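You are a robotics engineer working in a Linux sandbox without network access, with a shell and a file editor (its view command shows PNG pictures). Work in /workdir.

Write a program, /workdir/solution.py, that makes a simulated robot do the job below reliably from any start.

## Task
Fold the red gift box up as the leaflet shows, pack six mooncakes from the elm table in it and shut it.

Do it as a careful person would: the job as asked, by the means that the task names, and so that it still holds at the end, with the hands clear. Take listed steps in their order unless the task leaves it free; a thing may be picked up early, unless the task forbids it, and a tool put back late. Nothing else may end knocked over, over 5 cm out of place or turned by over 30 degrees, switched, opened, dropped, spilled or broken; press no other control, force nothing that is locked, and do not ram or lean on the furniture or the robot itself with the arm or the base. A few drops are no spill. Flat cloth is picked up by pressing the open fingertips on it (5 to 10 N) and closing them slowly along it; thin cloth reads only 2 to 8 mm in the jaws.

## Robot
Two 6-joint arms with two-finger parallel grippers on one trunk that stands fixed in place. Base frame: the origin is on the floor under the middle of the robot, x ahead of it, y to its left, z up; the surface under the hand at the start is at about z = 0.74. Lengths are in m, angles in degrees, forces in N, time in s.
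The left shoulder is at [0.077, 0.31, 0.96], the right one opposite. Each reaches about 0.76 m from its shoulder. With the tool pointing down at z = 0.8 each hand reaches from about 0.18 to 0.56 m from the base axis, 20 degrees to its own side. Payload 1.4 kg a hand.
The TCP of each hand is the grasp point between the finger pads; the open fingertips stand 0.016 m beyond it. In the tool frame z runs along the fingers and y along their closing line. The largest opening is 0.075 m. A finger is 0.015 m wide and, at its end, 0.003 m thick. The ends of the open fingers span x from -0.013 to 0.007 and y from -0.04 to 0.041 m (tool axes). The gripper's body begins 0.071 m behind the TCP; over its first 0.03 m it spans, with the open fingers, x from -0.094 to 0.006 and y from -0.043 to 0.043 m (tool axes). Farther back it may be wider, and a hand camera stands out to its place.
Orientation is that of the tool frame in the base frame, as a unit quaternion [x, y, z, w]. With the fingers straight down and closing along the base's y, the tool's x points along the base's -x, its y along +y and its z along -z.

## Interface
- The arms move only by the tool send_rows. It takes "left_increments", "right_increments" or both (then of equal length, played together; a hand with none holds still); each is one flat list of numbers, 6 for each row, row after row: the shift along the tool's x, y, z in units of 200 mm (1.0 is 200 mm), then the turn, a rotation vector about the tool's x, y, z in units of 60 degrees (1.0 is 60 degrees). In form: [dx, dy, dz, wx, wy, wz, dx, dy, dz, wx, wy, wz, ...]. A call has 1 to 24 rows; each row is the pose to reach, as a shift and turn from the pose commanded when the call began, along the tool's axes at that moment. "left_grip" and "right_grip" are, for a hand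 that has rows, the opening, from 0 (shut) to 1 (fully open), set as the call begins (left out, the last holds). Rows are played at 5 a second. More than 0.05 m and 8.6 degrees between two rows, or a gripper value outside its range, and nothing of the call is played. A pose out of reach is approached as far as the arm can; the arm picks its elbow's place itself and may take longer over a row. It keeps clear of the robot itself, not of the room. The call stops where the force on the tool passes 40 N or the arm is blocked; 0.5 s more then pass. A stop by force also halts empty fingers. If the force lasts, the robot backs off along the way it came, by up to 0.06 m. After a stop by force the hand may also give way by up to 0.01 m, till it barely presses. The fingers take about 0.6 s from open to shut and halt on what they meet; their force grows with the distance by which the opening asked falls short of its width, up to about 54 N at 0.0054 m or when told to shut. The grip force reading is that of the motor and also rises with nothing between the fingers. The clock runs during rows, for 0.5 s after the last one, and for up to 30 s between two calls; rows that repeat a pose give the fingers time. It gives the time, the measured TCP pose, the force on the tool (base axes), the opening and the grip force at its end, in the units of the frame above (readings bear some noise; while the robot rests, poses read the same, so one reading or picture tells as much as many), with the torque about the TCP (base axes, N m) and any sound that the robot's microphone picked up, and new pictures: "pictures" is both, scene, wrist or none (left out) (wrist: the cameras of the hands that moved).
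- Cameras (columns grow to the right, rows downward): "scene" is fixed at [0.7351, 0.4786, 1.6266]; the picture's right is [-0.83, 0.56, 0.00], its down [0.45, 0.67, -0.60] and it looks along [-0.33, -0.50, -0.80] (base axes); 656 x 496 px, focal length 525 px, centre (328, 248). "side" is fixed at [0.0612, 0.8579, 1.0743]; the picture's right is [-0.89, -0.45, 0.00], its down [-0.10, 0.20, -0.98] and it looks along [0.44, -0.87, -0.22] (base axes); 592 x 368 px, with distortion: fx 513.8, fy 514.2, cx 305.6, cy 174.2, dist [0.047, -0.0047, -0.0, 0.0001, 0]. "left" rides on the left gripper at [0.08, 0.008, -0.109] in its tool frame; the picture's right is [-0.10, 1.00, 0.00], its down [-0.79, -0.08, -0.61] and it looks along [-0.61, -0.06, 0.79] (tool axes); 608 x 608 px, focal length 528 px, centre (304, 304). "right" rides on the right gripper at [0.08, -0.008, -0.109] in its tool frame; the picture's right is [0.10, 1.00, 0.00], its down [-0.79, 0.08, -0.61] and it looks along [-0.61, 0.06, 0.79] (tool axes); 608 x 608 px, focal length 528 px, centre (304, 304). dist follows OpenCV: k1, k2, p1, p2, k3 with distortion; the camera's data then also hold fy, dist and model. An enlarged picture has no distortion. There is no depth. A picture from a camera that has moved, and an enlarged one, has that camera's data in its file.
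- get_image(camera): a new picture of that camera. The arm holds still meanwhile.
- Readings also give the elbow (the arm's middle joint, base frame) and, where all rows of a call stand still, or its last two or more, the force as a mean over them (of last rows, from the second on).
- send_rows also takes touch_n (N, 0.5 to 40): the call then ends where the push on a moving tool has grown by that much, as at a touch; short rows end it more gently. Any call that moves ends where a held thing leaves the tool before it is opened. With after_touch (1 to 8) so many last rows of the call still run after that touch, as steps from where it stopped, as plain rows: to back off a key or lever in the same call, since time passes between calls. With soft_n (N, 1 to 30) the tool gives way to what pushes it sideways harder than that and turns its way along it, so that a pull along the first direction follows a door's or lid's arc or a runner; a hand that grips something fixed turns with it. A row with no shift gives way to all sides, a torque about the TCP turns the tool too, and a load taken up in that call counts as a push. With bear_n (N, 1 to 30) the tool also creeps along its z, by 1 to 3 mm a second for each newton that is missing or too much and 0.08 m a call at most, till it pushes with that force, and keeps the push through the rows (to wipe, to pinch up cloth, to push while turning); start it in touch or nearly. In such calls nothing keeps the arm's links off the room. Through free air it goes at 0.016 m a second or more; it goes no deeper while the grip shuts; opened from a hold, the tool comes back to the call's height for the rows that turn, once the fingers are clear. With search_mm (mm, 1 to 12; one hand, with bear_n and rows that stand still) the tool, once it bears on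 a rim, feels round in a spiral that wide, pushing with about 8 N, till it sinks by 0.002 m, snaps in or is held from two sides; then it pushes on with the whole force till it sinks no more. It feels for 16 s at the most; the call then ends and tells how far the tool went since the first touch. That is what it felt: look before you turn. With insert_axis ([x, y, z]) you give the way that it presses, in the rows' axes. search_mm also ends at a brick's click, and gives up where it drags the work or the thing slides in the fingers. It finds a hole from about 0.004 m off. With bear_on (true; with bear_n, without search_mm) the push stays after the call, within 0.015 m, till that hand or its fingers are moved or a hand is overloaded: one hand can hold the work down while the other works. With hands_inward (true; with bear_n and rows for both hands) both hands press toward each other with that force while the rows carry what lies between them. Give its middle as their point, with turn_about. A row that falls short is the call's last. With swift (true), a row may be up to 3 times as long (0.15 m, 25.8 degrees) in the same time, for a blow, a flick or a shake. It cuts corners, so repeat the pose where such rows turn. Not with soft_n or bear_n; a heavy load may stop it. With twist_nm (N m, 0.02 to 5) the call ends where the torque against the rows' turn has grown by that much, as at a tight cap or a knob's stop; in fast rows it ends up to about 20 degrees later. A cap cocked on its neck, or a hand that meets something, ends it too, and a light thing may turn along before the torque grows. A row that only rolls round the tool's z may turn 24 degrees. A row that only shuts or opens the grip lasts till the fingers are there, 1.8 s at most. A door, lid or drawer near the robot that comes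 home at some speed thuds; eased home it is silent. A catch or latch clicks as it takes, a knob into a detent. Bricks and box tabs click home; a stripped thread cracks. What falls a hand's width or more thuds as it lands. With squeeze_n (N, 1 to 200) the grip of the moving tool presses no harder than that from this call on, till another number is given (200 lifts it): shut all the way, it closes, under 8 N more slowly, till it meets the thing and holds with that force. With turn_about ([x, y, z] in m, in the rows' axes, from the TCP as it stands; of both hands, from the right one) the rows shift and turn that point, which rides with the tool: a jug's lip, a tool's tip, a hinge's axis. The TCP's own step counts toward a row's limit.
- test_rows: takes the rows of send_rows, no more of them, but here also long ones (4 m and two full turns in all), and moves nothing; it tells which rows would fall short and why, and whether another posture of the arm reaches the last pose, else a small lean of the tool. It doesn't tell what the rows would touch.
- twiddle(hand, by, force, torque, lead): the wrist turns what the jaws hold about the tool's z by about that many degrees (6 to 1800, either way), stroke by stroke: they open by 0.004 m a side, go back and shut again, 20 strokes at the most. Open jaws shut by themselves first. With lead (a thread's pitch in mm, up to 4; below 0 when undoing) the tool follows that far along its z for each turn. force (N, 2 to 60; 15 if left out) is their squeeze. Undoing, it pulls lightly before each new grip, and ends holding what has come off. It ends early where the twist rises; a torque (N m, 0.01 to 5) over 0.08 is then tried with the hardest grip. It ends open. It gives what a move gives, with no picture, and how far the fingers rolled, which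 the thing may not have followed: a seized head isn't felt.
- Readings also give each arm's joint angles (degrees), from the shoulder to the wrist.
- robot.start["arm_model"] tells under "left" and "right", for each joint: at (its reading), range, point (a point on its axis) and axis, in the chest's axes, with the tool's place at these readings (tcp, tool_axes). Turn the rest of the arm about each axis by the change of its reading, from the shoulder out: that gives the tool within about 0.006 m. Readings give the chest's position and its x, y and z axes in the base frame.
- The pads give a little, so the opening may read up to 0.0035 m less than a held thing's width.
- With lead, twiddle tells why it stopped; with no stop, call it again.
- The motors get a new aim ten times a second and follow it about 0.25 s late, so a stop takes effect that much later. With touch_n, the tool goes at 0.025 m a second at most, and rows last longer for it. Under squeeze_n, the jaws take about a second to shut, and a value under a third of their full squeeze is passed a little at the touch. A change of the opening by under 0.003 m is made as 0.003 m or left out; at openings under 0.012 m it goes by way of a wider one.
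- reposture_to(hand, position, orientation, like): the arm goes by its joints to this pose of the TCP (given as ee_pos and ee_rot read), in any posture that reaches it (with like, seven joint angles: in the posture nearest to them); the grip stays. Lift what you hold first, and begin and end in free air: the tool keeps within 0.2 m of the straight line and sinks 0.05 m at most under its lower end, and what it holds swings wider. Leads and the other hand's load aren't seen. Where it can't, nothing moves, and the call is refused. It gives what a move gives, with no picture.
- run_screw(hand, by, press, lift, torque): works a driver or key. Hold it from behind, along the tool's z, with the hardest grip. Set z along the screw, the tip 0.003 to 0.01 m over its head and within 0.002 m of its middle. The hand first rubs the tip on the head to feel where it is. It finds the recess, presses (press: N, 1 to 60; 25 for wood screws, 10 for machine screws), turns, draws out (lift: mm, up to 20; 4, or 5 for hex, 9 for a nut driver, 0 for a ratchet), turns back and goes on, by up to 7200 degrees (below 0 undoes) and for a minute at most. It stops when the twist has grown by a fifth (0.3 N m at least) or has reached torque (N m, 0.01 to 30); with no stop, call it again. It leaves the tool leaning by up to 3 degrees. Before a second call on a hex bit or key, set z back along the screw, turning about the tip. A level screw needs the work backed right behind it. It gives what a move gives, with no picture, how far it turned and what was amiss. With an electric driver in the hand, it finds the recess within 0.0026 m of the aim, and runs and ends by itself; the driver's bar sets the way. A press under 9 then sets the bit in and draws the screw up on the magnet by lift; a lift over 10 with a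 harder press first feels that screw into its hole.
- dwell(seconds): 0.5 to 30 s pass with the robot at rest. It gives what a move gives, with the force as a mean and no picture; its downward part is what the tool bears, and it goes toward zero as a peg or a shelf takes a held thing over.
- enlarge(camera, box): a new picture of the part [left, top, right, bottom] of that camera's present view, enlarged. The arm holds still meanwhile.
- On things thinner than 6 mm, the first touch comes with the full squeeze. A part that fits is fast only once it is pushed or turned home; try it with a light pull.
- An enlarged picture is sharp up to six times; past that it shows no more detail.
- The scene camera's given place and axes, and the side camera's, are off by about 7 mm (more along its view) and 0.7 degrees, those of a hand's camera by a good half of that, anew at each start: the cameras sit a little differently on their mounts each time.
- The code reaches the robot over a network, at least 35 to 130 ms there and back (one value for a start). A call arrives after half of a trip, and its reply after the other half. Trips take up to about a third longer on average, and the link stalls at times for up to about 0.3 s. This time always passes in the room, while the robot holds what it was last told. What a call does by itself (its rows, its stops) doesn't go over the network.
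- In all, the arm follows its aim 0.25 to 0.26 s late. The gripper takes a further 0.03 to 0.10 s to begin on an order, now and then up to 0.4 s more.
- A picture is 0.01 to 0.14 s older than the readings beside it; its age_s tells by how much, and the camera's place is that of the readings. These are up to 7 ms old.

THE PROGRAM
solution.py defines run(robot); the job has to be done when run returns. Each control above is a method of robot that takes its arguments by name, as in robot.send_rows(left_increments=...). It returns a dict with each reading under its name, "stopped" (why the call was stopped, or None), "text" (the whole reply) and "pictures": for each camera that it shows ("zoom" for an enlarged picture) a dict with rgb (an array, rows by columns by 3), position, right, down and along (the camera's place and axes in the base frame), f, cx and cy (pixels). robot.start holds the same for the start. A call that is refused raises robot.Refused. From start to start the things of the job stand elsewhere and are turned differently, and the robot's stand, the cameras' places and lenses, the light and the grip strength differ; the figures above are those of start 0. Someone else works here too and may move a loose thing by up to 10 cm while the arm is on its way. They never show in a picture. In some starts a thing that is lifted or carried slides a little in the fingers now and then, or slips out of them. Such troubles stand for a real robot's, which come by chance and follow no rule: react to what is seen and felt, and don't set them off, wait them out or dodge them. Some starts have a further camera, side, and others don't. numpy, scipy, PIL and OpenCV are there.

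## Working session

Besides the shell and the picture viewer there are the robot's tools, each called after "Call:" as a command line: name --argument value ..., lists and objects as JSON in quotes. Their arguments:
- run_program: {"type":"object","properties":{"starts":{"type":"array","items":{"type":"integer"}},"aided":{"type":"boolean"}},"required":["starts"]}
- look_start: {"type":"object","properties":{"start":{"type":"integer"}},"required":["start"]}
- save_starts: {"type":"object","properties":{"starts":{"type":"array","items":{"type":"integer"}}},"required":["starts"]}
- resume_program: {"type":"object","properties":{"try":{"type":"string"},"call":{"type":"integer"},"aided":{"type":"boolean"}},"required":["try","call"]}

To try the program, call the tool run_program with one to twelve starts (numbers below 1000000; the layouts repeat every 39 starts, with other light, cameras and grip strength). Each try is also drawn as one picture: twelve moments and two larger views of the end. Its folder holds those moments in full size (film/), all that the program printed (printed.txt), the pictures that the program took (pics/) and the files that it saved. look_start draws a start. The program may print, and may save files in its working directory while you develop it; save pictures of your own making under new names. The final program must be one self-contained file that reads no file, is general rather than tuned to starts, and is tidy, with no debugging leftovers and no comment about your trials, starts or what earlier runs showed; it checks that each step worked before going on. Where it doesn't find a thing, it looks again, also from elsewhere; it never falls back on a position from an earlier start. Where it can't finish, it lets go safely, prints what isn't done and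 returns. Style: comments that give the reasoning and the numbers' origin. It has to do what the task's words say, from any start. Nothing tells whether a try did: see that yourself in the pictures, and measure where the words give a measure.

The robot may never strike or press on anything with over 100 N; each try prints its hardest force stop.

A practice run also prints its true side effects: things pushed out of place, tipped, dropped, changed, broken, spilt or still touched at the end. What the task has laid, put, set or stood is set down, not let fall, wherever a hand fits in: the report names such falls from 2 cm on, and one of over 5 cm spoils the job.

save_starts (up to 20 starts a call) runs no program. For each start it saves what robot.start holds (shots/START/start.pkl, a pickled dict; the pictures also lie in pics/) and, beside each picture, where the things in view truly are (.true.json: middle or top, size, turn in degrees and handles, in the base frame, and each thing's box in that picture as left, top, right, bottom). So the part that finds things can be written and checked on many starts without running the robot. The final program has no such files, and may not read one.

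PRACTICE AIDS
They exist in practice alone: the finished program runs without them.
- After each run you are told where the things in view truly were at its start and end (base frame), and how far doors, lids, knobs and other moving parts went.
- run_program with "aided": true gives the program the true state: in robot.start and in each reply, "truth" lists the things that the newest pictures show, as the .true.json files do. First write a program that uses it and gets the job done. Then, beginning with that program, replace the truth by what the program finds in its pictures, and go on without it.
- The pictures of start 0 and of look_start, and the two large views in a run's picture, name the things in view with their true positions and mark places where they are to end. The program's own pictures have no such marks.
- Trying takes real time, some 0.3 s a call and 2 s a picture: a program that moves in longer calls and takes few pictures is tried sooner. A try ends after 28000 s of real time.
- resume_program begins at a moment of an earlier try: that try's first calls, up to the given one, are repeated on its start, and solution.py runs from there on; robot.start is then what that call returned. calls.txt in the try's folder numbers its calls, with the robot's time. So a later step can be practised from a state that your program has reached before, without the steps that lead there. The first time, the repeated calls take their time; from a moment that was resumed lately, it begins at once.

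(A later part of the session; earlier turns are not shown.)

```bash
cd /workdir && cat dev/vis.py dev/est.py dev/flat.py dev/rig0.py dev/rig1.py
```

```text
# The blank in its own frame (m): origin under the middle of the floor panel, y toward the lid.
CARD = 0.0027
HALF_OUTLINE = np.array([
    (0, 285.6), (75.5, 285.6), (87, 253.1), (92.5, 253.1), (92.5, 245.9), (125, 233.5), (125, 157.4),
    (117.9, 143.5), (110.7, 132.9), (101.9, 124.4), (96.9, 122.1), (92.6, 121.1), (92.6, 115.3),
    (96.4, 115.3), (96.4, 70.7), (99.9, 70.7), (99.9, 118.8), (125.6, 118.8), (135.6, 98.9),
    (135.6, 70.7), (137.5, 70.7), (137.5, -70.7), (135.6, -70.7), (135.6, -104.8), (125.7, -124.8),
    (100, -124.8), (100, -70.7), (97.9, -70.7), (97.9, -117), (94.1, -117), (90.9, -162),
    (70.6, -162), (69.1, -164.9), (37.4, -164.9), (35.9, -162), (0, -162)]) / 1000
HALF_SLOT = np.array([(35, -65.9), (35, -70.7), (71.5, -70.7), (71.5, -65.9), (35, -65.9)]) / 1000


def redness(rgb):
    """log(R B / G^2): about 1.2 on the card, 0 on grey, below 0 on wood and pastry."""
    c = np.log(cv2.GaussianBlur(rgb.astype(np.float32), (0, 0), 0.8) + 6)
    return c[..., 0] + c[..., 2] - 2 * c[..., 1]


def sample(image, pixels):
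    p = np.asarray(pixels, np.float32)
    flat = p.reshape(-1, p.shape[-2], 2) if p.ndim > 2 else p[None]
    out = cv2.remap(image, flat[..., 0], flat[..., 1], cv2.INTER_LINEAR, borderMode=cv2.BORDER_REPLICATE)
    return out.reshape(p.shape[:-1] + image.shape[2:])


def outline_points(spacing=0.004):
    pts, out, seg = [], [], []
    k = 0
    for line in (HALF_OUTLINE, HALF_SLOT):
        for a, b in zip(line[:-1], line[1:]):
            length = np.linalg.norm(b - a)
            n = int(length / spacing)
            d = (b - a) / length
            for s in (np.arange(n) + 0.5) / max(n, 1):
                for m in (1, -1):
                    p = a + s * (b - a)
                    pts.append((m * p[0], p[1], CARD)); out.append((-m * d[1], d[0], 0)); seg.append(k)
            k += 1
    return np.array(pts), np.array(out), np.array(seg)


def finger_apex(view, guess):
    """The pixel of a fingertip's top in a hand picture, near a guess; None where it isn't clear."""
    red = cv2.GaussianBlur(view.rgb[..., 0].astype(np.float32), (0, 0), 0.7)
    u, v = np.round(guess).astype(int)
    left, top = u - 55, v - 45
    patch = cv2.resize(red[top:v + 60, left:u + 55], None, fx=4, fy=4, interpolation=cv2.INTER_LINEAR)
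    dark, bright = np.percentile(patch[-80:], 8), np.percentile(patch[:160], 10)
    if bright < 1.5 * dark + 15:
        return None
    _, labels, stats, _ = cv2.connectedComponentsWithStats((patch < (dark + bright) / 2).astype(np.uint8))
    rows, columns = np.nonzero(labels == 1 + stats[1:, cv2.CC_STAT_AREA].argmax())
    first = rows.min()
    cap = (rows >= first + 16) & (rows < first + 32)
    if first == 0 or not cap.any() or not 24 < cap.sum() / 16 < 80:
        return None
    # The cap's area gives its top more finely than its first row does.
    height = np.count_nonzero(rows < first + 24) / (cap.sum() / 16)
    return np.array([left + (columns[cap].mean() + 0.5) / 4 - 0.5, top + (first + 24 - height) / 4 - 0.5])


# ---------------------------------------------------------------------------------------------
# What the robot knows: one Gaussian over the arms' errors, the cameras' mounts and the box.

APEX = np.array([4.8, 2.0, 16.0]) * MM   # a shut finger's top as its camera sees it, tool axes


class Belief:
    def __init__(self):
        spreads = {"scene": [0.008, 0.008, 0.015, 0.012, 0.012, 0.012],
                   "box": [0.1, 0.1, 0.0005, 0.001, 0.001, 0.5],
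                   "folds": [0.002] * len(CREASES)}
        for side in SIDES:
            spreads[side, "zero"] = np.radians([0.7] * 6)
            spreads[side, "sag"] = np.radians([0, 0.04, 0.05, 0.15, 0.15, 0])
            spreads[side, "play"] = np.radians([0.15, 0.2, 0.15, 0.2, 0.25, 0.25])
            spreads[side, "mount"] = [0.004, 0.004, 0.008, 0.007, 0.007, 0.007]
        ends = np.cumsum([len(v) for v in spreads.values()])
        self.part = {k: np.arange(e - len(v), e) for (k, v), e in zip(spreads.items(), ends)}
        self.spread = np.concatenate(list(spreads.values())) + 1e-7
        self.x = np.zeros(ends[-1])
        self.P = np.diag(self.spread ** 2)
        for side in SIDES:
            self[side, "sag"] = np.radians([0, 0.04, 0.05, 0.12, 0.1, 0])

    def __getitem__(self, key):
        return self.x[self.part[key]]

    def __setitem__(self, key, value):
        self.x[self.part[key]] = value

    def forget(self, index, spread):
        self.P[index, :] = self.P[:, index] = 0
        self.P[index, index] = np.square(spread)

    def loosen(self, index, spread):
        self.P[index, index] += np.square(spread)

    def box(self):
        b = self["box"]
        return pose(rot([b[3], b[4], 0]) @ rot(b[5] * Z), b[:3])

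    def folds(self):
        return dict(zip(CREASES, np.degrees(self["folds"])))

    def crease(self, name):
        return self.part["folds"][CREASES.index(name)]

    def joint_errors(self, hand, q):
        side = hand.side
        return np.degrees(self[side, "zero"] + self[side, "play"]
                          + self[side, "sag"] * hand.chain.weight_torques(q))

    def camera(self, view):
        """A picture's true camera pose, and each unknown's effect on it as (index, v, w) twists."""
        if view.hand is None:
            key, T, twists = "scene", view.T @ nudge(self["scene"]), []
        else:
            side, chain = view.hand.side, view.hand.chain
            key, q = (side, "mount"), view.q + self.joint_errors(view.hand, view.q)
            T = chain.forward(q) @ view.mount @ nudge(self[key])
            load = chain.weight_torques(view.q)
            twists = [(self.part[side, name][j], gain * np.cross(p, a), gain * a)
                      for j, (p, a) in enumerate(zip(*chain.lines(q)))
                      for name, gain in (("zero", 1), ("play", 1), ("sag", load[j]))]
        for k, a in enumerate(T[:3, :3].T):
            twists += [(self.part[key][k], a, 0 * a), (self.part[key][k + 3], np.cross(T[:3, 3], a), a)]
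        return T, twists

    def solve(self, measure, prior, rounds=3):
        """Gauss-Newton from the present mean; measure() gives weighted residuals and slopes."""
        information = np.linalg.inv(self.P / np.outer(self.spread, self.spread))
        for _ in range(rounds):
            r, J = measure()
            J = J * self.spread
            H = information + J.T @ J
            self.x = self.x - self.spread * np.linalg.solve(H, J.T @ r + information @ ((self.x - prior) / self.spread))
        return np.linalg.inv(H) * np.outer(self.spread, self.spread)

    def see_fingertips(self, view):
        """Tie the hand's camera to the fingers by the pixels of their open tips."""
        key = (view.hand.side, "mount")
        tips = np.array([APEX * [1, s, 1] + s * view.width / 2 * Y for s in (1, -1)])
        found = [finger_apex(view, p) for p in view.project(tips, view.mount @ nudge(self[key]))]
        if found[0] is None or found[1] is None:
            return False

        def residuals(six):
            return (view.project(tips, view.mount @ nudge(six)) - found).ravel() / 0.6

        def measure():
            J = np.zeros((4, len(self.x)))
            r = residuals(self[key])
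            J[:, self.part[key]] = np.array([residuals(self[key] + 1e-6 * e) - r for e in np.eye(6)]).T / 1e-6
            return r, J

        prior = self.x.copy()
        P = self.solve(measure, prior)
        if np.abs(residuals(self[key])).max() > 2.5:
            self.x = prior
            return False
        self.P = P
        return True

    def slopes(self, view, points, panels, normals):
        """Pixels of points of the blank, and how each unknown moves them along image normals."""
        T, twists = self.camera(view)
        B, placed = self.box(), fold(self.folds())
        motions = np.array([B @ placed[name] for name in NAMES])
        world = np.einsum("nij,nj->ni", motions[panels, :3, :3], points) + motions[panels, :3, 3]
        local = apply(inverse(T), world)
        depth = np.maximum(local[:, 2:], 1e-3)
        g = np.hstack([normals, -(normals * local[:, :2]).sum(1, keepdims=True) / depth]) * view.f / depth
        g = g @ T[:3, :3].T
        moment = np.cross(world, g)
        J = np.zeros((len(points), len(self.x)))
        for index, v, w in twists:
            J[:, index] = -(g @ v + moment @ w)
        J[:, self.part["box"]] = np.hstack([g, np.cross(world - B[:3, 3], g)])
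        for name in CREASES:
            _, point, axis, _ = PANELS[name]
            M = motions[NAMES.index(name)]
            carried = np.array([name in lineage(other) for other in NAMES])[panels]
            J[:, self.crease(name)] = carried * (np.cross(world - apply(M, point), g) @ (M[:3, :3] @ axis))
        return view.project(world, T), J


def finger_mask(belief, view):
    m = np.zeros(view.rgb.shape[:2], np.uint8)
    if view.hand is not None:
        C = view.mount @ nudge(belief[view.hand.side, "mount"])
        for s in (1, -1):
            pts = np.array([(7, -1, 18), (7, 6, 18), (-10, -1, 18), (-10, 6, 18), (8, -1, -60), (8, 28, -60), (-94, -1, -55), (-94, 28, -55)]) * MM
            pts = (pts + Y * view.width / 2) * [1, s, 1]
            cv2.fillConvexPoly(m, cv2.convexHull(view.project(pts, C).astype(np.int32)), 1)
        m[int(view.project([0.012, 0, -0.05], C)[1]):] = 1
    return m


def see_flat(belief, view, ranges=(24, 12, 8, 5, 3, 2)):
    red, mask = redness(view.rgb), finger_mask(belief, view)
    prior = belief.x.copy()
    size = np.array(view.rgb.shape[1::-1])
    pts = EDGE_AT + CARD * Z
    for reach in ranges:
        T, _ = belief.camera(view)
        placed = fold(belief.folds()); B = belief.box()
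        M = np.array([B @ placed[n] for n in NAMES])[EDGE_PANEL]
        at = lambda q: view.project(np.einsum("nij,nj->ni", M[:, :3, :3], q) + M[:, :3, 3], T)
        p = at(pts); t = at(pts + np.cross(EDGE_OUT, Z) * MM) - p
        n = np.stack([-t[:, 1], t[:, 0]], 1) / np.linalg.norm(t, axis=1)[:, None]
        n *= np.sign(((at(pts + EDGE_OUT * MM) - p) * n).sum(1))[:, None]
        s = np.arange(-reach - 2, reach + 2.01, 0.5)
        px = np.clip(p[:, None] + n[:, None] * s[None, :, None], -10, 1000)
        pr, mk = sample(red, px), sample(mask, px)
        g = (pr[:, :-8] - pr[:, 8:]) * (mk[:, :-8] == 0) * (mk[:, 8:] == 0) * (pr[:, :-8] > 0.6)
        k, val = g.argmax(1), g.max(1)
        ok = (p > 5).all(1) & (p < size - 5).all(1) & (val > 0.45) & (sample(mask, np.clip(p, -10, 1000)) == 0)
        w = np.clip(g - val[:, None] * 0.6, 0, None) * (abs(np.arange(g.shape[1])[None] - k[:, None]) < 6)
        e = (p + n * ((w * s[4:-4]).sum(1) / (w.sum(1) + 1e-9))[:, None])[ok]
        if ok.sum() < 10:
            belief.x = prior
            return 0, 9
        def measure():
            q, J = belief.slopes(view, pts[ok], EDGE_PANEL[ok], n[ok])
            r = ((q - e) * n[ok]).sum(1)
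            w = 1 / (max(1.5, reach / 3) * np.sqrt(1 + (r / max(0.7, reach / 3)) ** 2))
            measure.r = r
            return r * w, J * w[:, None]
        P = belief.solve(measure, prior)
    belief.P = P
    return int(ok.sum()), float(np.median(abs(measure.r)))
import pickle,re
class H:
    pass
class Rig:
    def __init__(self,robot,saved=None):
        self.robot=robot; self.log=[]; self.n=0
        s=robot.start
        self.h={}
        if saved:
            saved=pickle.loads(saved); self.__dict__.update({k:v for k,v in saved.items() if k!='h'})
            b=Belief(); b.__dict__=self.b; self.b=b
            for k,d in list(self.cams.items()): v=View.__new__(View); v.__dict__=d; self.cams[k]=v
        else:
            self.model=s['arm_model']; self.chest=pose(np.array(s['chest axes']).T,s['chest position'])
        for side in SIDES:
            h=H(); h.side=side; h.chain=Chain(self.model[side],self.chest); self.h[side]=h
        self.take(s)
        for side in SIDES:
            self.h[side].cmd=saved['h'][side] if saved else self.h[side].read.copy()
        self.out=open('out.txt','w')
    def say(self,*a):
        print(self.n,*[np.round(x,4).tolist() if isinstance(x,(np.ndarray,float,np.floating)) else x for x in a],file=self.out,flush=True)
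    def checkpoint(self,name):
        d={k:v for k,v in self.__dict__.items() if k not in('robot','log','h','out','last')}
        d['h']={s:self.h[s].cmd for s in SIDES}
        d['b']=d['b'].__dict__; d['cams']={k:v.__dict__ for k,v in d['cams'].items()}; pickle.dump(d,open('cp_%s.pkl'%name,'wb')); self.say('checkpoint',name,'call',self.n)
    def take(self,r):
        self.last=r
        for side,h in self.h.items():
            if side+'_ee_pos' in r:
                h.read=pose(Rotation.from_quat(r[side+'_ee_rot']).as_matrix(),r[side+'_ee_pos'])
                h.q=np.array(r[side+'_joint angles'])[h.chain.used]
                h.force=np.array(r.get(side+'_mean force',r[side+'_ft_force'])); h.width=r[side+'_width']; h.torque=np.array(r[side+'_wrist_torque'])
    def call(self,name,**kw):
        r=getattr(self.robot,name)(**kw); self.n+=1
        self.take(r)
        if r.get('stopped'): self.say('STOPPED',r['stopped'])
        for k in r:
            if 'sound' in k or 'heard' in k: self.say(k,r[k])
        self.log.append(dict(B=getattr(self,'B',None),rest=dict(getattr(self,'rest',{})),now=dict(getattr(self,'now',{})),n=self.n,name=name,kw=kw,r={k:v for k,v in r.items() if k!='pictures'},cmd={s:h.cmd.copy() for s,h in self.h.items()},read={s:h.read.copy() for s,h in self.h.items()},q={s:h.q.copy() for s,h in self.h.items()}))
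        return r
    def dump(self):
        pickle.dump(self.log,open('log.pkl','wb'))
    def line(self,A,B,step=0.03,deg=7.0):
        d,a=gap(A,B); n=max(1,int(np.ceil(max(d/step,a/deg))))
        return [blend(A,B,(k+1)/n) for k in range(n)]
    def play(self,paths,grips=None,pictures='none',**kw):
        n=max(len(p) for p in paths.values())
        paths={s:list(p)+[p[-1]]*(n-len(p)) for s,p in paths.items()}
        for k in range(0,n,24):
            args=dict(kw); 
            for s,p in paths.items():
                h=self.h[s]; back=inverse(h.cmd); rows=[]
                for T in p[k:k+24]:
                    D=back@T; rows+=list(D[:3,3]/0.2)+list(rotvec(D[:3,:3])/np.radians(60))
                args[s+'_increments']=[float(v) for v in rows]
                h.cmd=p[k:k+24][-1].copy()
                if grips and s in grips and k==0: args[s+'_grip']=grips[s]
            if k+24>=n and pictures!='none': args['pictures']=pictures
            r=self.call('send_rows',**args)
            for key in [key for key in r if 'out of reach' in key]:
                m=re.search(r'take that pose.*short by ([0-9.]+) m and ([0-9.]+) deg',r[key])
                if m and float(m[1])<0.005 and float(m[2])<5: self.say('benign',r.pop(key))
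            if r['stopped'] or any('out of reach' in k for k in r):
                for s in paths: self.h[s].cmd=self.h[s].read.copy()
                break
        return r
    def go(self,side,*targets,step=0.03,deg=7.0,grip=None,hold=0,**kw):
        path=[];A=self.h[side].cmd
        for T in targets:
            m=self.h[side].chain.margin(T)
            if m<0: self.say('UNREACHABLE',side,T[:3,3],m)
            path+=self.line(A,T,step,deg);A=T
        return self.play({side:path+[A]*hold},None if grip is None else {side:grip},**kw)
    def radial(self,side,p,tilt=0,roll=0,lean=0):
        c=self.h[side].chain
        u=np.array(p,float)-c.point[0];u[2]=0;u=unit(u)
        R=turn(u,lean)@aim(u*np.sin(np.radians(tilt))-Z*np.cos(np.radians(tilt)),-u)@turn(Z,roll)
        return pose(R,p)
def truth_box(r):
    for t in r['truth']:
        if t['name']=='red gift box': return pose(turn(Z,t['yaw']),[t['centre'][0],t['centre'][1],0.74])
def angles(r):
    return {t['name'][13:]:t['now'] for t in r.get('truth',[]) if 'now' in t}

KJ=np.array([80,80,80,10,10,10.])
TIP=pose(None,[0,0,0.016])
def P(R,x,y,z): return pose(R,np.array([x,y,z])/1000)
def dirn(az,tilt):
    a,t=np.radians([az,tilt]); return np.array([np.cos(a)*np.sin(t),np.sin(a)*np.sin(t),-np.cos(t)])
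def hor(az): return dirn(az,90)
class Short(Exception): pass
class Rig2(Rig):
    def view(self,cam,r=None):
        r=r or self.last; v=View(r['pictures'][cam]); v.hand=None
        if cam in SIDES:
            h=self.h[cam]; v.hand=h; v.q=h.chain.joints(h.read); v.mount=inverse(h.read)@v.T; v.width=h.width
        return v
    def fresh(self,side):
        i=self.b.part[side,'play']; self.b.x[i]=0; self.b.forget(i,self.b.spread[i])
    def calibrate(self):
        b=self.b=Belief(); B=truth_box(self.robot.start)
        b['box']=[*B[:3,3],0,0,np.arctan2(B[1,0],B[0,0])]; b.forget(b.part['box'],[.001,.001,.0005,.001,.001,.005])
        self.B=B
        for side,sg in (('left',1),('right',-1)):
            self.go(side,self.radial(side,[0.25,0.4*sg,0.95]))
        for side,sg in (('left',1),('right',-1)):
            for (y,z,tilt,roll) in ((40-sg*110,200,15,0),(40-sg*60,170,25,50*sg),(40-sg*110,130,15,-40*sg)):
                p=apply(B,[0,y/1000,z/1000]); p[0]=min(p[0],0.42)
                self.go(side,self.radial(side,p,tilt,roll),grip=1,hold=1,pictures='wrist')
                self.fresh(side); v=self.view(side)
                self.say(side,b.see_fingertips(v),see_flat(b,v),np.degrees(b[side,'zero']).round(1),(b[side,'mount']*1000).round(1))
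            self.fresh(side)
            self.go(side,self.radial(side,[0.25,0.4*sg,0.95]))
        self.B=b.box()
    def corr(self,side,T,sign):
        h=self.h[side]; q=h.chain.joints(T)
        if q is None: raise RuntimeError('unreachable %s %s'%(side,T[:3,3]))
        return h.chain.forward(q+sign*self.b.joint_errors(h,q))
    def w(self,side,T,F=(0,0,0),off=(0,0,0)):
        c=self.h[side].chain; W=self.corr(side,self.B@T@inverse(TIP),-1); q=c.joints(W); p,a=c.lines(q)
        return c.forward(q+np.degrees(np.cross(a,apply(W,TIP[:3,3]+off)-p)@(self.B[:3,:3]@np.array(F,float))/KJ))
    def at(self,side): return inverse(self.B)@self.corr(side,self.h[side].read,1)@TIP
    def check(self,r):
        bad=[v for k,v in r.items() if 'out of reach' in k]
        if bad: self.say('SHORT',bad); self.call('get_image',camera='scene'); raise Short()
    def mv(self,side,*Ts,quiet=False,**kw):
        r=self.go(side,*[self.w(side,T) for T in Ts],**kw); self.check(r)
        if not quiet: self.rep(side,r,Ts[-1])
        return r
    def push(self,side,T,F,step=0.008,hold=1,off=(0,0,0),**kw):
        r=self.go(side,self.w(side,T,F,off),step=step,hold=hold,**kw); self.check(r); self.rep(side,r,T); return r
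    def rep(self,side,r,T):
        a=self.at(side); tb=truth_box(r) if 'truth' in r else None
        self.say(side[0],(T[:3,3]*1000).round().astype(int),'err',((a-T)[:3,3]*1000).round(1),'F',(self.B[:3,:3].T@self.h[side].force).round(1),'M',(self.B[:3,:3].T@self.h[side].torque).round(2),'rot',np.degrees(rotvec(a[:3,:3]@T[:3,:3].T)).round(1),'w',round(self.h[side].width*1000,1),r.get(side+'_grasp_force'),{k:round(v) for k,v in angles(r).items() if abs(v)>0.5} or '',*(['box',((inverse(self.B)@tb)[:2,3]*1000).round().astype(int),round(angle_about(self.B[:3,0],tb[:3,0],Z)),[t['tilt'] for t in r['truth'] if t['name']=='red gift box'][0]] if tb is not None else []))
    def zoom(self,p,half=0.12,cam='scene'):
        v=View(self.robot.start['pictures'][cam]) if cam in self.robot.start.get('pictures',{}) and not hasattr(self,'cams') else self.cams[cam]
        w=apply(self.B,np.array(p)/1000); c=v.project(w); s=half*v.f/np.linalg.norm(w-v.T[:3,3])
        return self.call('enlarge',camera=cam,box=[float(x) for x in (c[0]-s*1.3,c[1]-s,c[0]+s*1.3,c[1]+s)])
    def keepcams(self):
        self.cams={k:{a:b for a,b in v.items() if a!='rgb'} for k,v in self.robot.start['pictures'].items()}
        self.cams={k:View(v) for k,v in self.cams.items()}
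def start(robot):
    g=Rig2(robot,SAVED)
    if SAVED is None: g.keepcams(); g.calibrate(); g.checkpoint('cal')
    return g
def run(robot):
    g=start(robot)
    try: work(g)
    except Short: pass
    finally: g.dump()
def both(g,paths,tag='',**kw):
    """paths: side -> list of (T,F,off) in box frame"""
    P_={}
    for s,p in paths.items():
        A=g.h[s].cmd; out=[]
        for T,F,off in p:
            W=g.w(s,T,F,off); out+=g.line(A,W,kw.get('step',0.02),6); A=W
        P_[s]=out
    kw.pop('step',None)
    hold=kw.pop('hold',0); n=max(len(p) for p in P_.values())
    for s,p in P_.items():
        if len(p)<n:
            q=[g.h[s].cmd]+p; P_[s]=[blend(q[min(int(u),len(p)-1)],q[min(int(u),len(p)-1)+1],u-min(int(u),len(p)-1)) for u in np.linspace(0,len(p),n+1)[1:]]
        P_[s]=P_[s]+P_[s][-1:]*hold
    r=g.play(P_,**kw); g.check(r)
    o=[tag]
    for s,p in paths.items():
        a=g.at(s); T=p[-1][0]
        o+=[s[0],'err',((a-T)[:3,3]*1000).round().astype(int),'F',est_force(g,s).round().astype(int)]
    tb=truth_box(r) if 'truth' in r else None
    if tb is not None: o+=['box',((inverse(g.B)@tb)[:2,3]*1000).round().astype(int),round(angle_about(g.B[:3,0],tb[:3,0],Z))]+[(round(t['centre'][2]*1000-741),t['tilt']) for t in r['truth'] if t['name']=='red gift box']
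    g.say(*o,short(angles(r)))
    return r
def short(a): return ' '.join('%s=%d'%(''.join(w[0] for w in k.split()) if ' ' in k else k,round(v)) for k,v in sorted(a.items()) if abs(v)>0.5)
def est_force(g,s):
    h=g.h[s]; c=h.chain; q=c.joints(h.read); p,a=c.lines(q); J=np.cross(a,apply(h.read,TIP[:3,3])-p)
    w=1/np.array([.5,.5,.5,.1,.1,.1]); tau=KJ*np.radians(c.joints(h.cmd)-q)
    return g.B[:3,:3].T@np.linalg.lstsq(J*w[:,None],tau*w,rcond=None)[0]
```

```bash
cd /workdir && cat dev/rig2.py
```

```text
class Short(Exception):
    pass


class Key:
    """A pose of the fingertips in the box frame, and what holds there."""

    def __init__(self, T, width=0.0, force=(0, 0, 0), at=(0, 0, 0), folds=None, touch=(), floor=np.eye(4)):
        self.T, self.width, self.folds, self.touch, self.floor = T, width, folds or {}, touch, floor
        self.force, self.at = np.array(force, float), np.array(at, float)

    def but(self, shift=(0, 0, 0), back=0.0, **changes):
        other = copy.copy(self)
        other.T = pose(None, shift) @ self.T @ pose(None, -back * Z)
        other.__dict__.update(changes)
        return other


def heading(azimuth, tilt=90):
    a, t = np.radians([azimuth, tilt])
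    return np.array([np.cos(a) * np.sin(t), np.sin(a) * np.sin(t), -np.cos(t)])


def on_panel(name, along, out, up=0.0):
    """A point of the flat blank by its place along a crease, out from it and over the card's middle."""
    _, point, axis, _ = PANELS[name]
    return point + along * axis + out * np.cross(Z, axis) + up * Z


def grasp(name, along, out, slant, flip):
    """The fingers on a flat panel's faces, pointing at its crease and slanted along it."""
    axis = PANELS[name][2]
    z = turn(Z, slant) @ np.cross(axis, Z)
    return pose(np.column_stack([np.cross(flip * Z, z), flip * Z, z]), on_panel(name, along, out))


class Cell(Rig):
    def view(self,cam,r=None):
        r=r or self.last; v=View(r['pictures'][cam]); v.hand=None
        if cam in SIDES:
            h=self.h[cam]; v.hand=h; v.q=h.chain.joints(h.read); v.mount=inverse(h.read)@v.T; v.width=h.width
        return v

    def take(self,r):
        Rig.take(self,r)
        if not hasattr(self,'now'): self.now={}
        self.now.update(true_folds(r))

    def truly(self, side, T, sign=1):
        """From the tool pose that is read to the true one, or back."""
        h = self.h[side]
        q = h.chain.joints(T)
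        return None if q is None else h.chain.forward(q + sign * self.b.joint_errors(h, q))

    def at(self, side):
        return inverse(self.B) @ self.truly(side, self.h[side].read) @ TIP

    def angles_for(self, side, key, exact=True):
        """True and commanded joint angles for a key: the soft joints give its force by their lag."""
        h = self.h[side]
        W = self.B @ key.T
        q = h.chain.joints(W @ inverse(TIP))
        if q is None:
            return None, None
        command = q - self.b.joint_errors(h, q) if exact else q
        if np.any(key.force):
            p, a = h.chain.lines(q)
            torques = np.cross(a, apply(W, key.at) - p) @ self.B[:3, :3] @ key.force
            command = command + np.degrees(torques / STIFFNESS)
        return q, command

    def balls(self, side, q, width):
        chain = self.h[side].chain
        return np.vstack([hand_balls(chain.forward(q) @ TIP, width), arm_balls(chain, q)])

    def body(self, side):
        h = self.h[side]
        return np.vstack([coarse(self.balls(side, h.chain.joints(T), h.width)) for T in (h.read, h.cmd)])

    def placed(self, folds):
        key = tuple(round({**self.rest, **folds}.get(name, 0)) for name in CREASES)
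        if key not in self.cache:
            self.cache[key] = np.array(list(fold(dict(zip(CREASES, key))).values()))
        return self.cache[key]

    def room(self, side, keys, enough=-9.0, explain=False):
        """The smallest margin along these keys, 1 where all is ample, and the balls that they sweep."""
        chain, worst, swept, why = self.h[side].chain, 9.0, [], None
        for key in keys:
            q, command = self.angles_for(side, key, False)
            if q is None:
                return (-9.0, 'reach') if explain else (-9.0, None)
            both = np.array([q, command])
            spare = np.minimum(both - chain.range[:, 0], chain.range[:, 1] - both).min(0)
            margins = {'joints': ((spare - [3, 3, 12, 3, 8, 3]) / [12, 12, 25, 12, 12, 12]).min()}
            margins['lag'] = (20.5 - abs(command - q).max()) / 4
            if min(margins.values()) > enough:
                balls = self.balls(side, q, key.width)
                aimed = self.balls(side, command, key.width) if np.any(key.force) else balls
                swept += [coarse(balls), coarse(aimed)]
                local = np.column_stack([apply(inverse(self.B), balls[:, :3]), balls[:, 3]])[:-8]
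                # The fingers' ends are meant to touch; farther back an error of angle counts for more.
                back = np.linalg.norm(local[:, :3] - key.T[:3, 3], axis=1) - key.width / 2
                need = np.interp(back, [0.01, 0.1], [0.002, 0.012])
                rest = np.ones(len(local), bool)
                rest[:12] = rest[36:48] = False
                margins['trunk'] = (from_trunk(aimed[:-8]) - 0.006) / 0.02
                margins['table'] = ((local[:, 2] - local[:, 3]) / need)[rest].min()
                if len(self.things):
                    margins['things'] = between(balls[:-6], self.things) / 0.02
                spaces = from_panels(key.floor @ self.placed(key.folds), local) / need
                for name, d in zip(NAMES, spaces):
                    margins[name] = d[2 * len(FINGER):].min() if name in key.touch else d[rest].min() if key.touch else d.min()
            if min(margins.values()) < worst:
                worst = min(margins.values()); why = min(margins, key=margins.get), keys.index(key)
            if worst < enough:
                break
        if explain: return round(worst,2), why
        return worst, np.vstack(swept) if swept else None

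    def rank(self, make, grid, sides=SIDES, top=12, must=True):
        """The roomiest ways to do a step, of all that the grid of its parameters spans."""
        found, enough = [], -1.5
        for side, *values in itertools.product(sides, *grid):
            keys = make(*values)
            worst, swept = self.room(side, keys, enough)
            if worst > enough:
                found.append((min(worst, 1) + 0.1 * min(worst, 2), side, values, keys, swept))
                if len(found) > top:
                    found = sorted(found, key=lambda f: -f[0])[:top]
                    enough = max(enough, min(found[-1][0] / 1.1, 0.99))
        if not found and must: self.say('NOTHING'); raise Short()
        return sorted(found, key=lambda f: -f[0])

    def check(self,r):
        bad=[v for k,v in r.items() if 'out of reach' in k]
        if bad: self.say('SHORT',bad); self.call('get_image',camera='scene'); raise Short()

    def joint_path(self, side, ends, step=0.03, turn_step=7.0, joint_step=20, start=None):
        """Rows through commanded joint angles."""
        h = self.h[side]
        path, q = [], h.chain.joints(h.cmd) if start is None else start
        for end in ends:
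            probe = [h.chain.forward(q + (end - q) * u) for u in np.linspace(0, 1, 7)]
            d, a = np.max([gap(A, B) for A, B in zip(probe, probe[1:])], 0) * 6
            count = max(1, int(np.ceil(max(d / step, a / turn_step, abs(end - q).max() / joint_step))))
            path += [h.chain.forward(q + (end - q) * (k + 1) / count) for k in range(count)]
            q = end
        return path

    def do(self, side, *keys, step=0.02, turn_step=6.0, joint_step=20, grip=None, hold=0, tag=None, **options):
        ends = [self.angles_for(side, key)[1] for key in keys]
        if any(e is None for e in ends): self.say('UNREACHABLE',tag); raise Short()
        for _ in range(4):
            path = self.joint_path(side, ends, step, turn_step, joint_step)
            r = self.play({side: path + path[-1:] * int(hold)}, None if grip is None else {side: min(grip / JAWS, 1)}, **options)
            if len(ends) > 1 or 'left the tool' not in (r['stopped'] or ''): break
        self.check(r)
        if tag is not None: self.report(side, keys[-1], tag)
        return r

    def report(self, side, key, tag):
        r=self.last; tb=truth_box(r) if 'truth' in r else None
        o=[tag,side[0],'err',((self.at(side)-key.T)[:3,3]*1000).round().astype(int),'F',est_force(self,side).round().astype(int),'w',round(self.h[side].width*1000),round(r.get(side+'_grasp_force',0))]
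        if tb is not None: o+=['box',((inverse(self.B)@tb)[:2,3]*1000).round().astype(int),round(angle_about(self.B[:3,0],tb[:3,0],Z))]+[(round(t['centre'][2]*1000-741),t['tilt']) for t in r['truth'] if t['name']=='red gift box']
        self.say(*o,short(angles(r)))

    def travel(self, side, key, grip=None, **options):
        """To a key through free air: straight by the joints where that is clear, else over the top."""
        h = self.h[side]
        here, other = self.at(side), self.body(SIDES[side == "left"])
        width = max(h.width, key.width)
        best = None
        for height, aside in itertools.product((0, 0.08, 0.13, 0.19, 0.25), (0, 0.12)):
            stops = [Key(T, width).but((0, 0, max(height - T[2, 3], 0))) for T in (here, key.T)]
            if aside:
                middle = (self.B @ stops[0].T)[:3, 3] / 2 + (self.B @ stops[1].T)[:3, 3] / 2
                stops.insert(1, Key(inverse(self.B) @ self.radial(side, [min(middle[0], 0.4), 0.3 * np.sign(h.chain.point[0, 1]), max(middle[2], 0.88)]), width))
            ends = [self.angles_for(side, k)[1] for k in stops + [key]]
            stops, ends = [k for k, e in zip(stops, ends) if e is not None], [e for e in ends if e is not None]
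            path = self.joint_path(side, ends, 0.02, 12)
            probes = [Key(inverse(self.B) @ self.truly(side, T) @ TIP, width) for T in path[1:-2]] or [key]
            worst, swept = self.room(side, probes)
            score = min(worst, between(swept, other) / 0.06, 0.8) - height - aside if swept is not None else -9
            if best is None or score > best[0]:
                best = score, stops, height, aside
            if score > 0.79 - height - aside:
                break
        if best[0] < 0: self.say('TIGHT TRAVEL',side,best[0],best[2:])
        return self.do(side, *best[1], key, step=0.04, turn_step=7.5, grip=key.width if grip is None else grip, **options)

    def park(self, side):
        sign = np.sign(self.h[side].chain.point[0, 1])
        self.travel(side, Key(inverse(self.B) @ self.radial(side, [0.3, 0.36 * sign, 0.93]), self.h[side].width))

    def sync(self, *cams):
        for cam in cams or ('scene',):
            r = self.call('get_image', camera=cam)
            if truth_box(r) is not None: self.B = truth_box(r)
        self.rest.update(self.now); self.say('sync',self.B[:2,3],round(np.degrees(np.arctan2(self.B[1,0],self.B[0,0]))),' '.join('%s=%d'%(ABBR[k],round(v)) for k,v in self.rest.items() if abs(v)>0.5))

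    def zoom(self,p=(0,0,0),half=0.16,cam='scene'):
        v=self.cams[cam]; w=apply(self.B,np.array(p)/1000); c=v.project(w); s=half*v.f/np.linalg.norm(w-v.T[:3,3])
        return self.call('enlarge',camera=cam,box=[float(x) for x in (max(c[0]-s*1.3,0),max(c[1]-s,0),min(c[0]+s*1.3,2*v.centre[0]),min(c[1]+s,2*v.centre[1]))])

    calibrate=Rig2.calibrate; fresh=Rig2.fresh; keepcams=Rig2.keepcams

TRUE={'front wall':'front','wall top':'rim','inner wall':'inner','back wall':'back','lid':'lid','lid flap':'flap'}
for n_,s_ in (('right',1),('left',-1)): TRUE.update({n_+' side':('side',s_),n_+' front ear':('front ear',s_),n_+' back ear':('back ear',s_),n_+' lid wing':('wing',s_)})
ABBR={v:(''.join(w[0] for w in k.split()) if ' ' in k else k) for k,v in TRUE.items()}
def true_folds(r): return {TRUE[k]:v for k,v in angles(r).items()}
def run(robot):
    g=Cell(robot,SAVED); g.cache={}
    if SAVED is None: g.keepcams(); g.calibrate()
    if not hasattr(g,'rest'): g.rest={}
    if not hasattr(g,'things'): g.things=np.zeros((0,4))
    if SAVED is None:
        g.things=np.array([[*t['centre'],0.027] for t in robot.start['truth'] if t['name']=='mooncake']); g.checkpoint('cal')
    import time; t0=time.time()
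    try: work(g)
    except Short: pass
    finally: g.say('real',round(time.time()-t0),'cpu',round(time.process_time())); g.cache={}; g.checkpoint('end'); g.dump()
```

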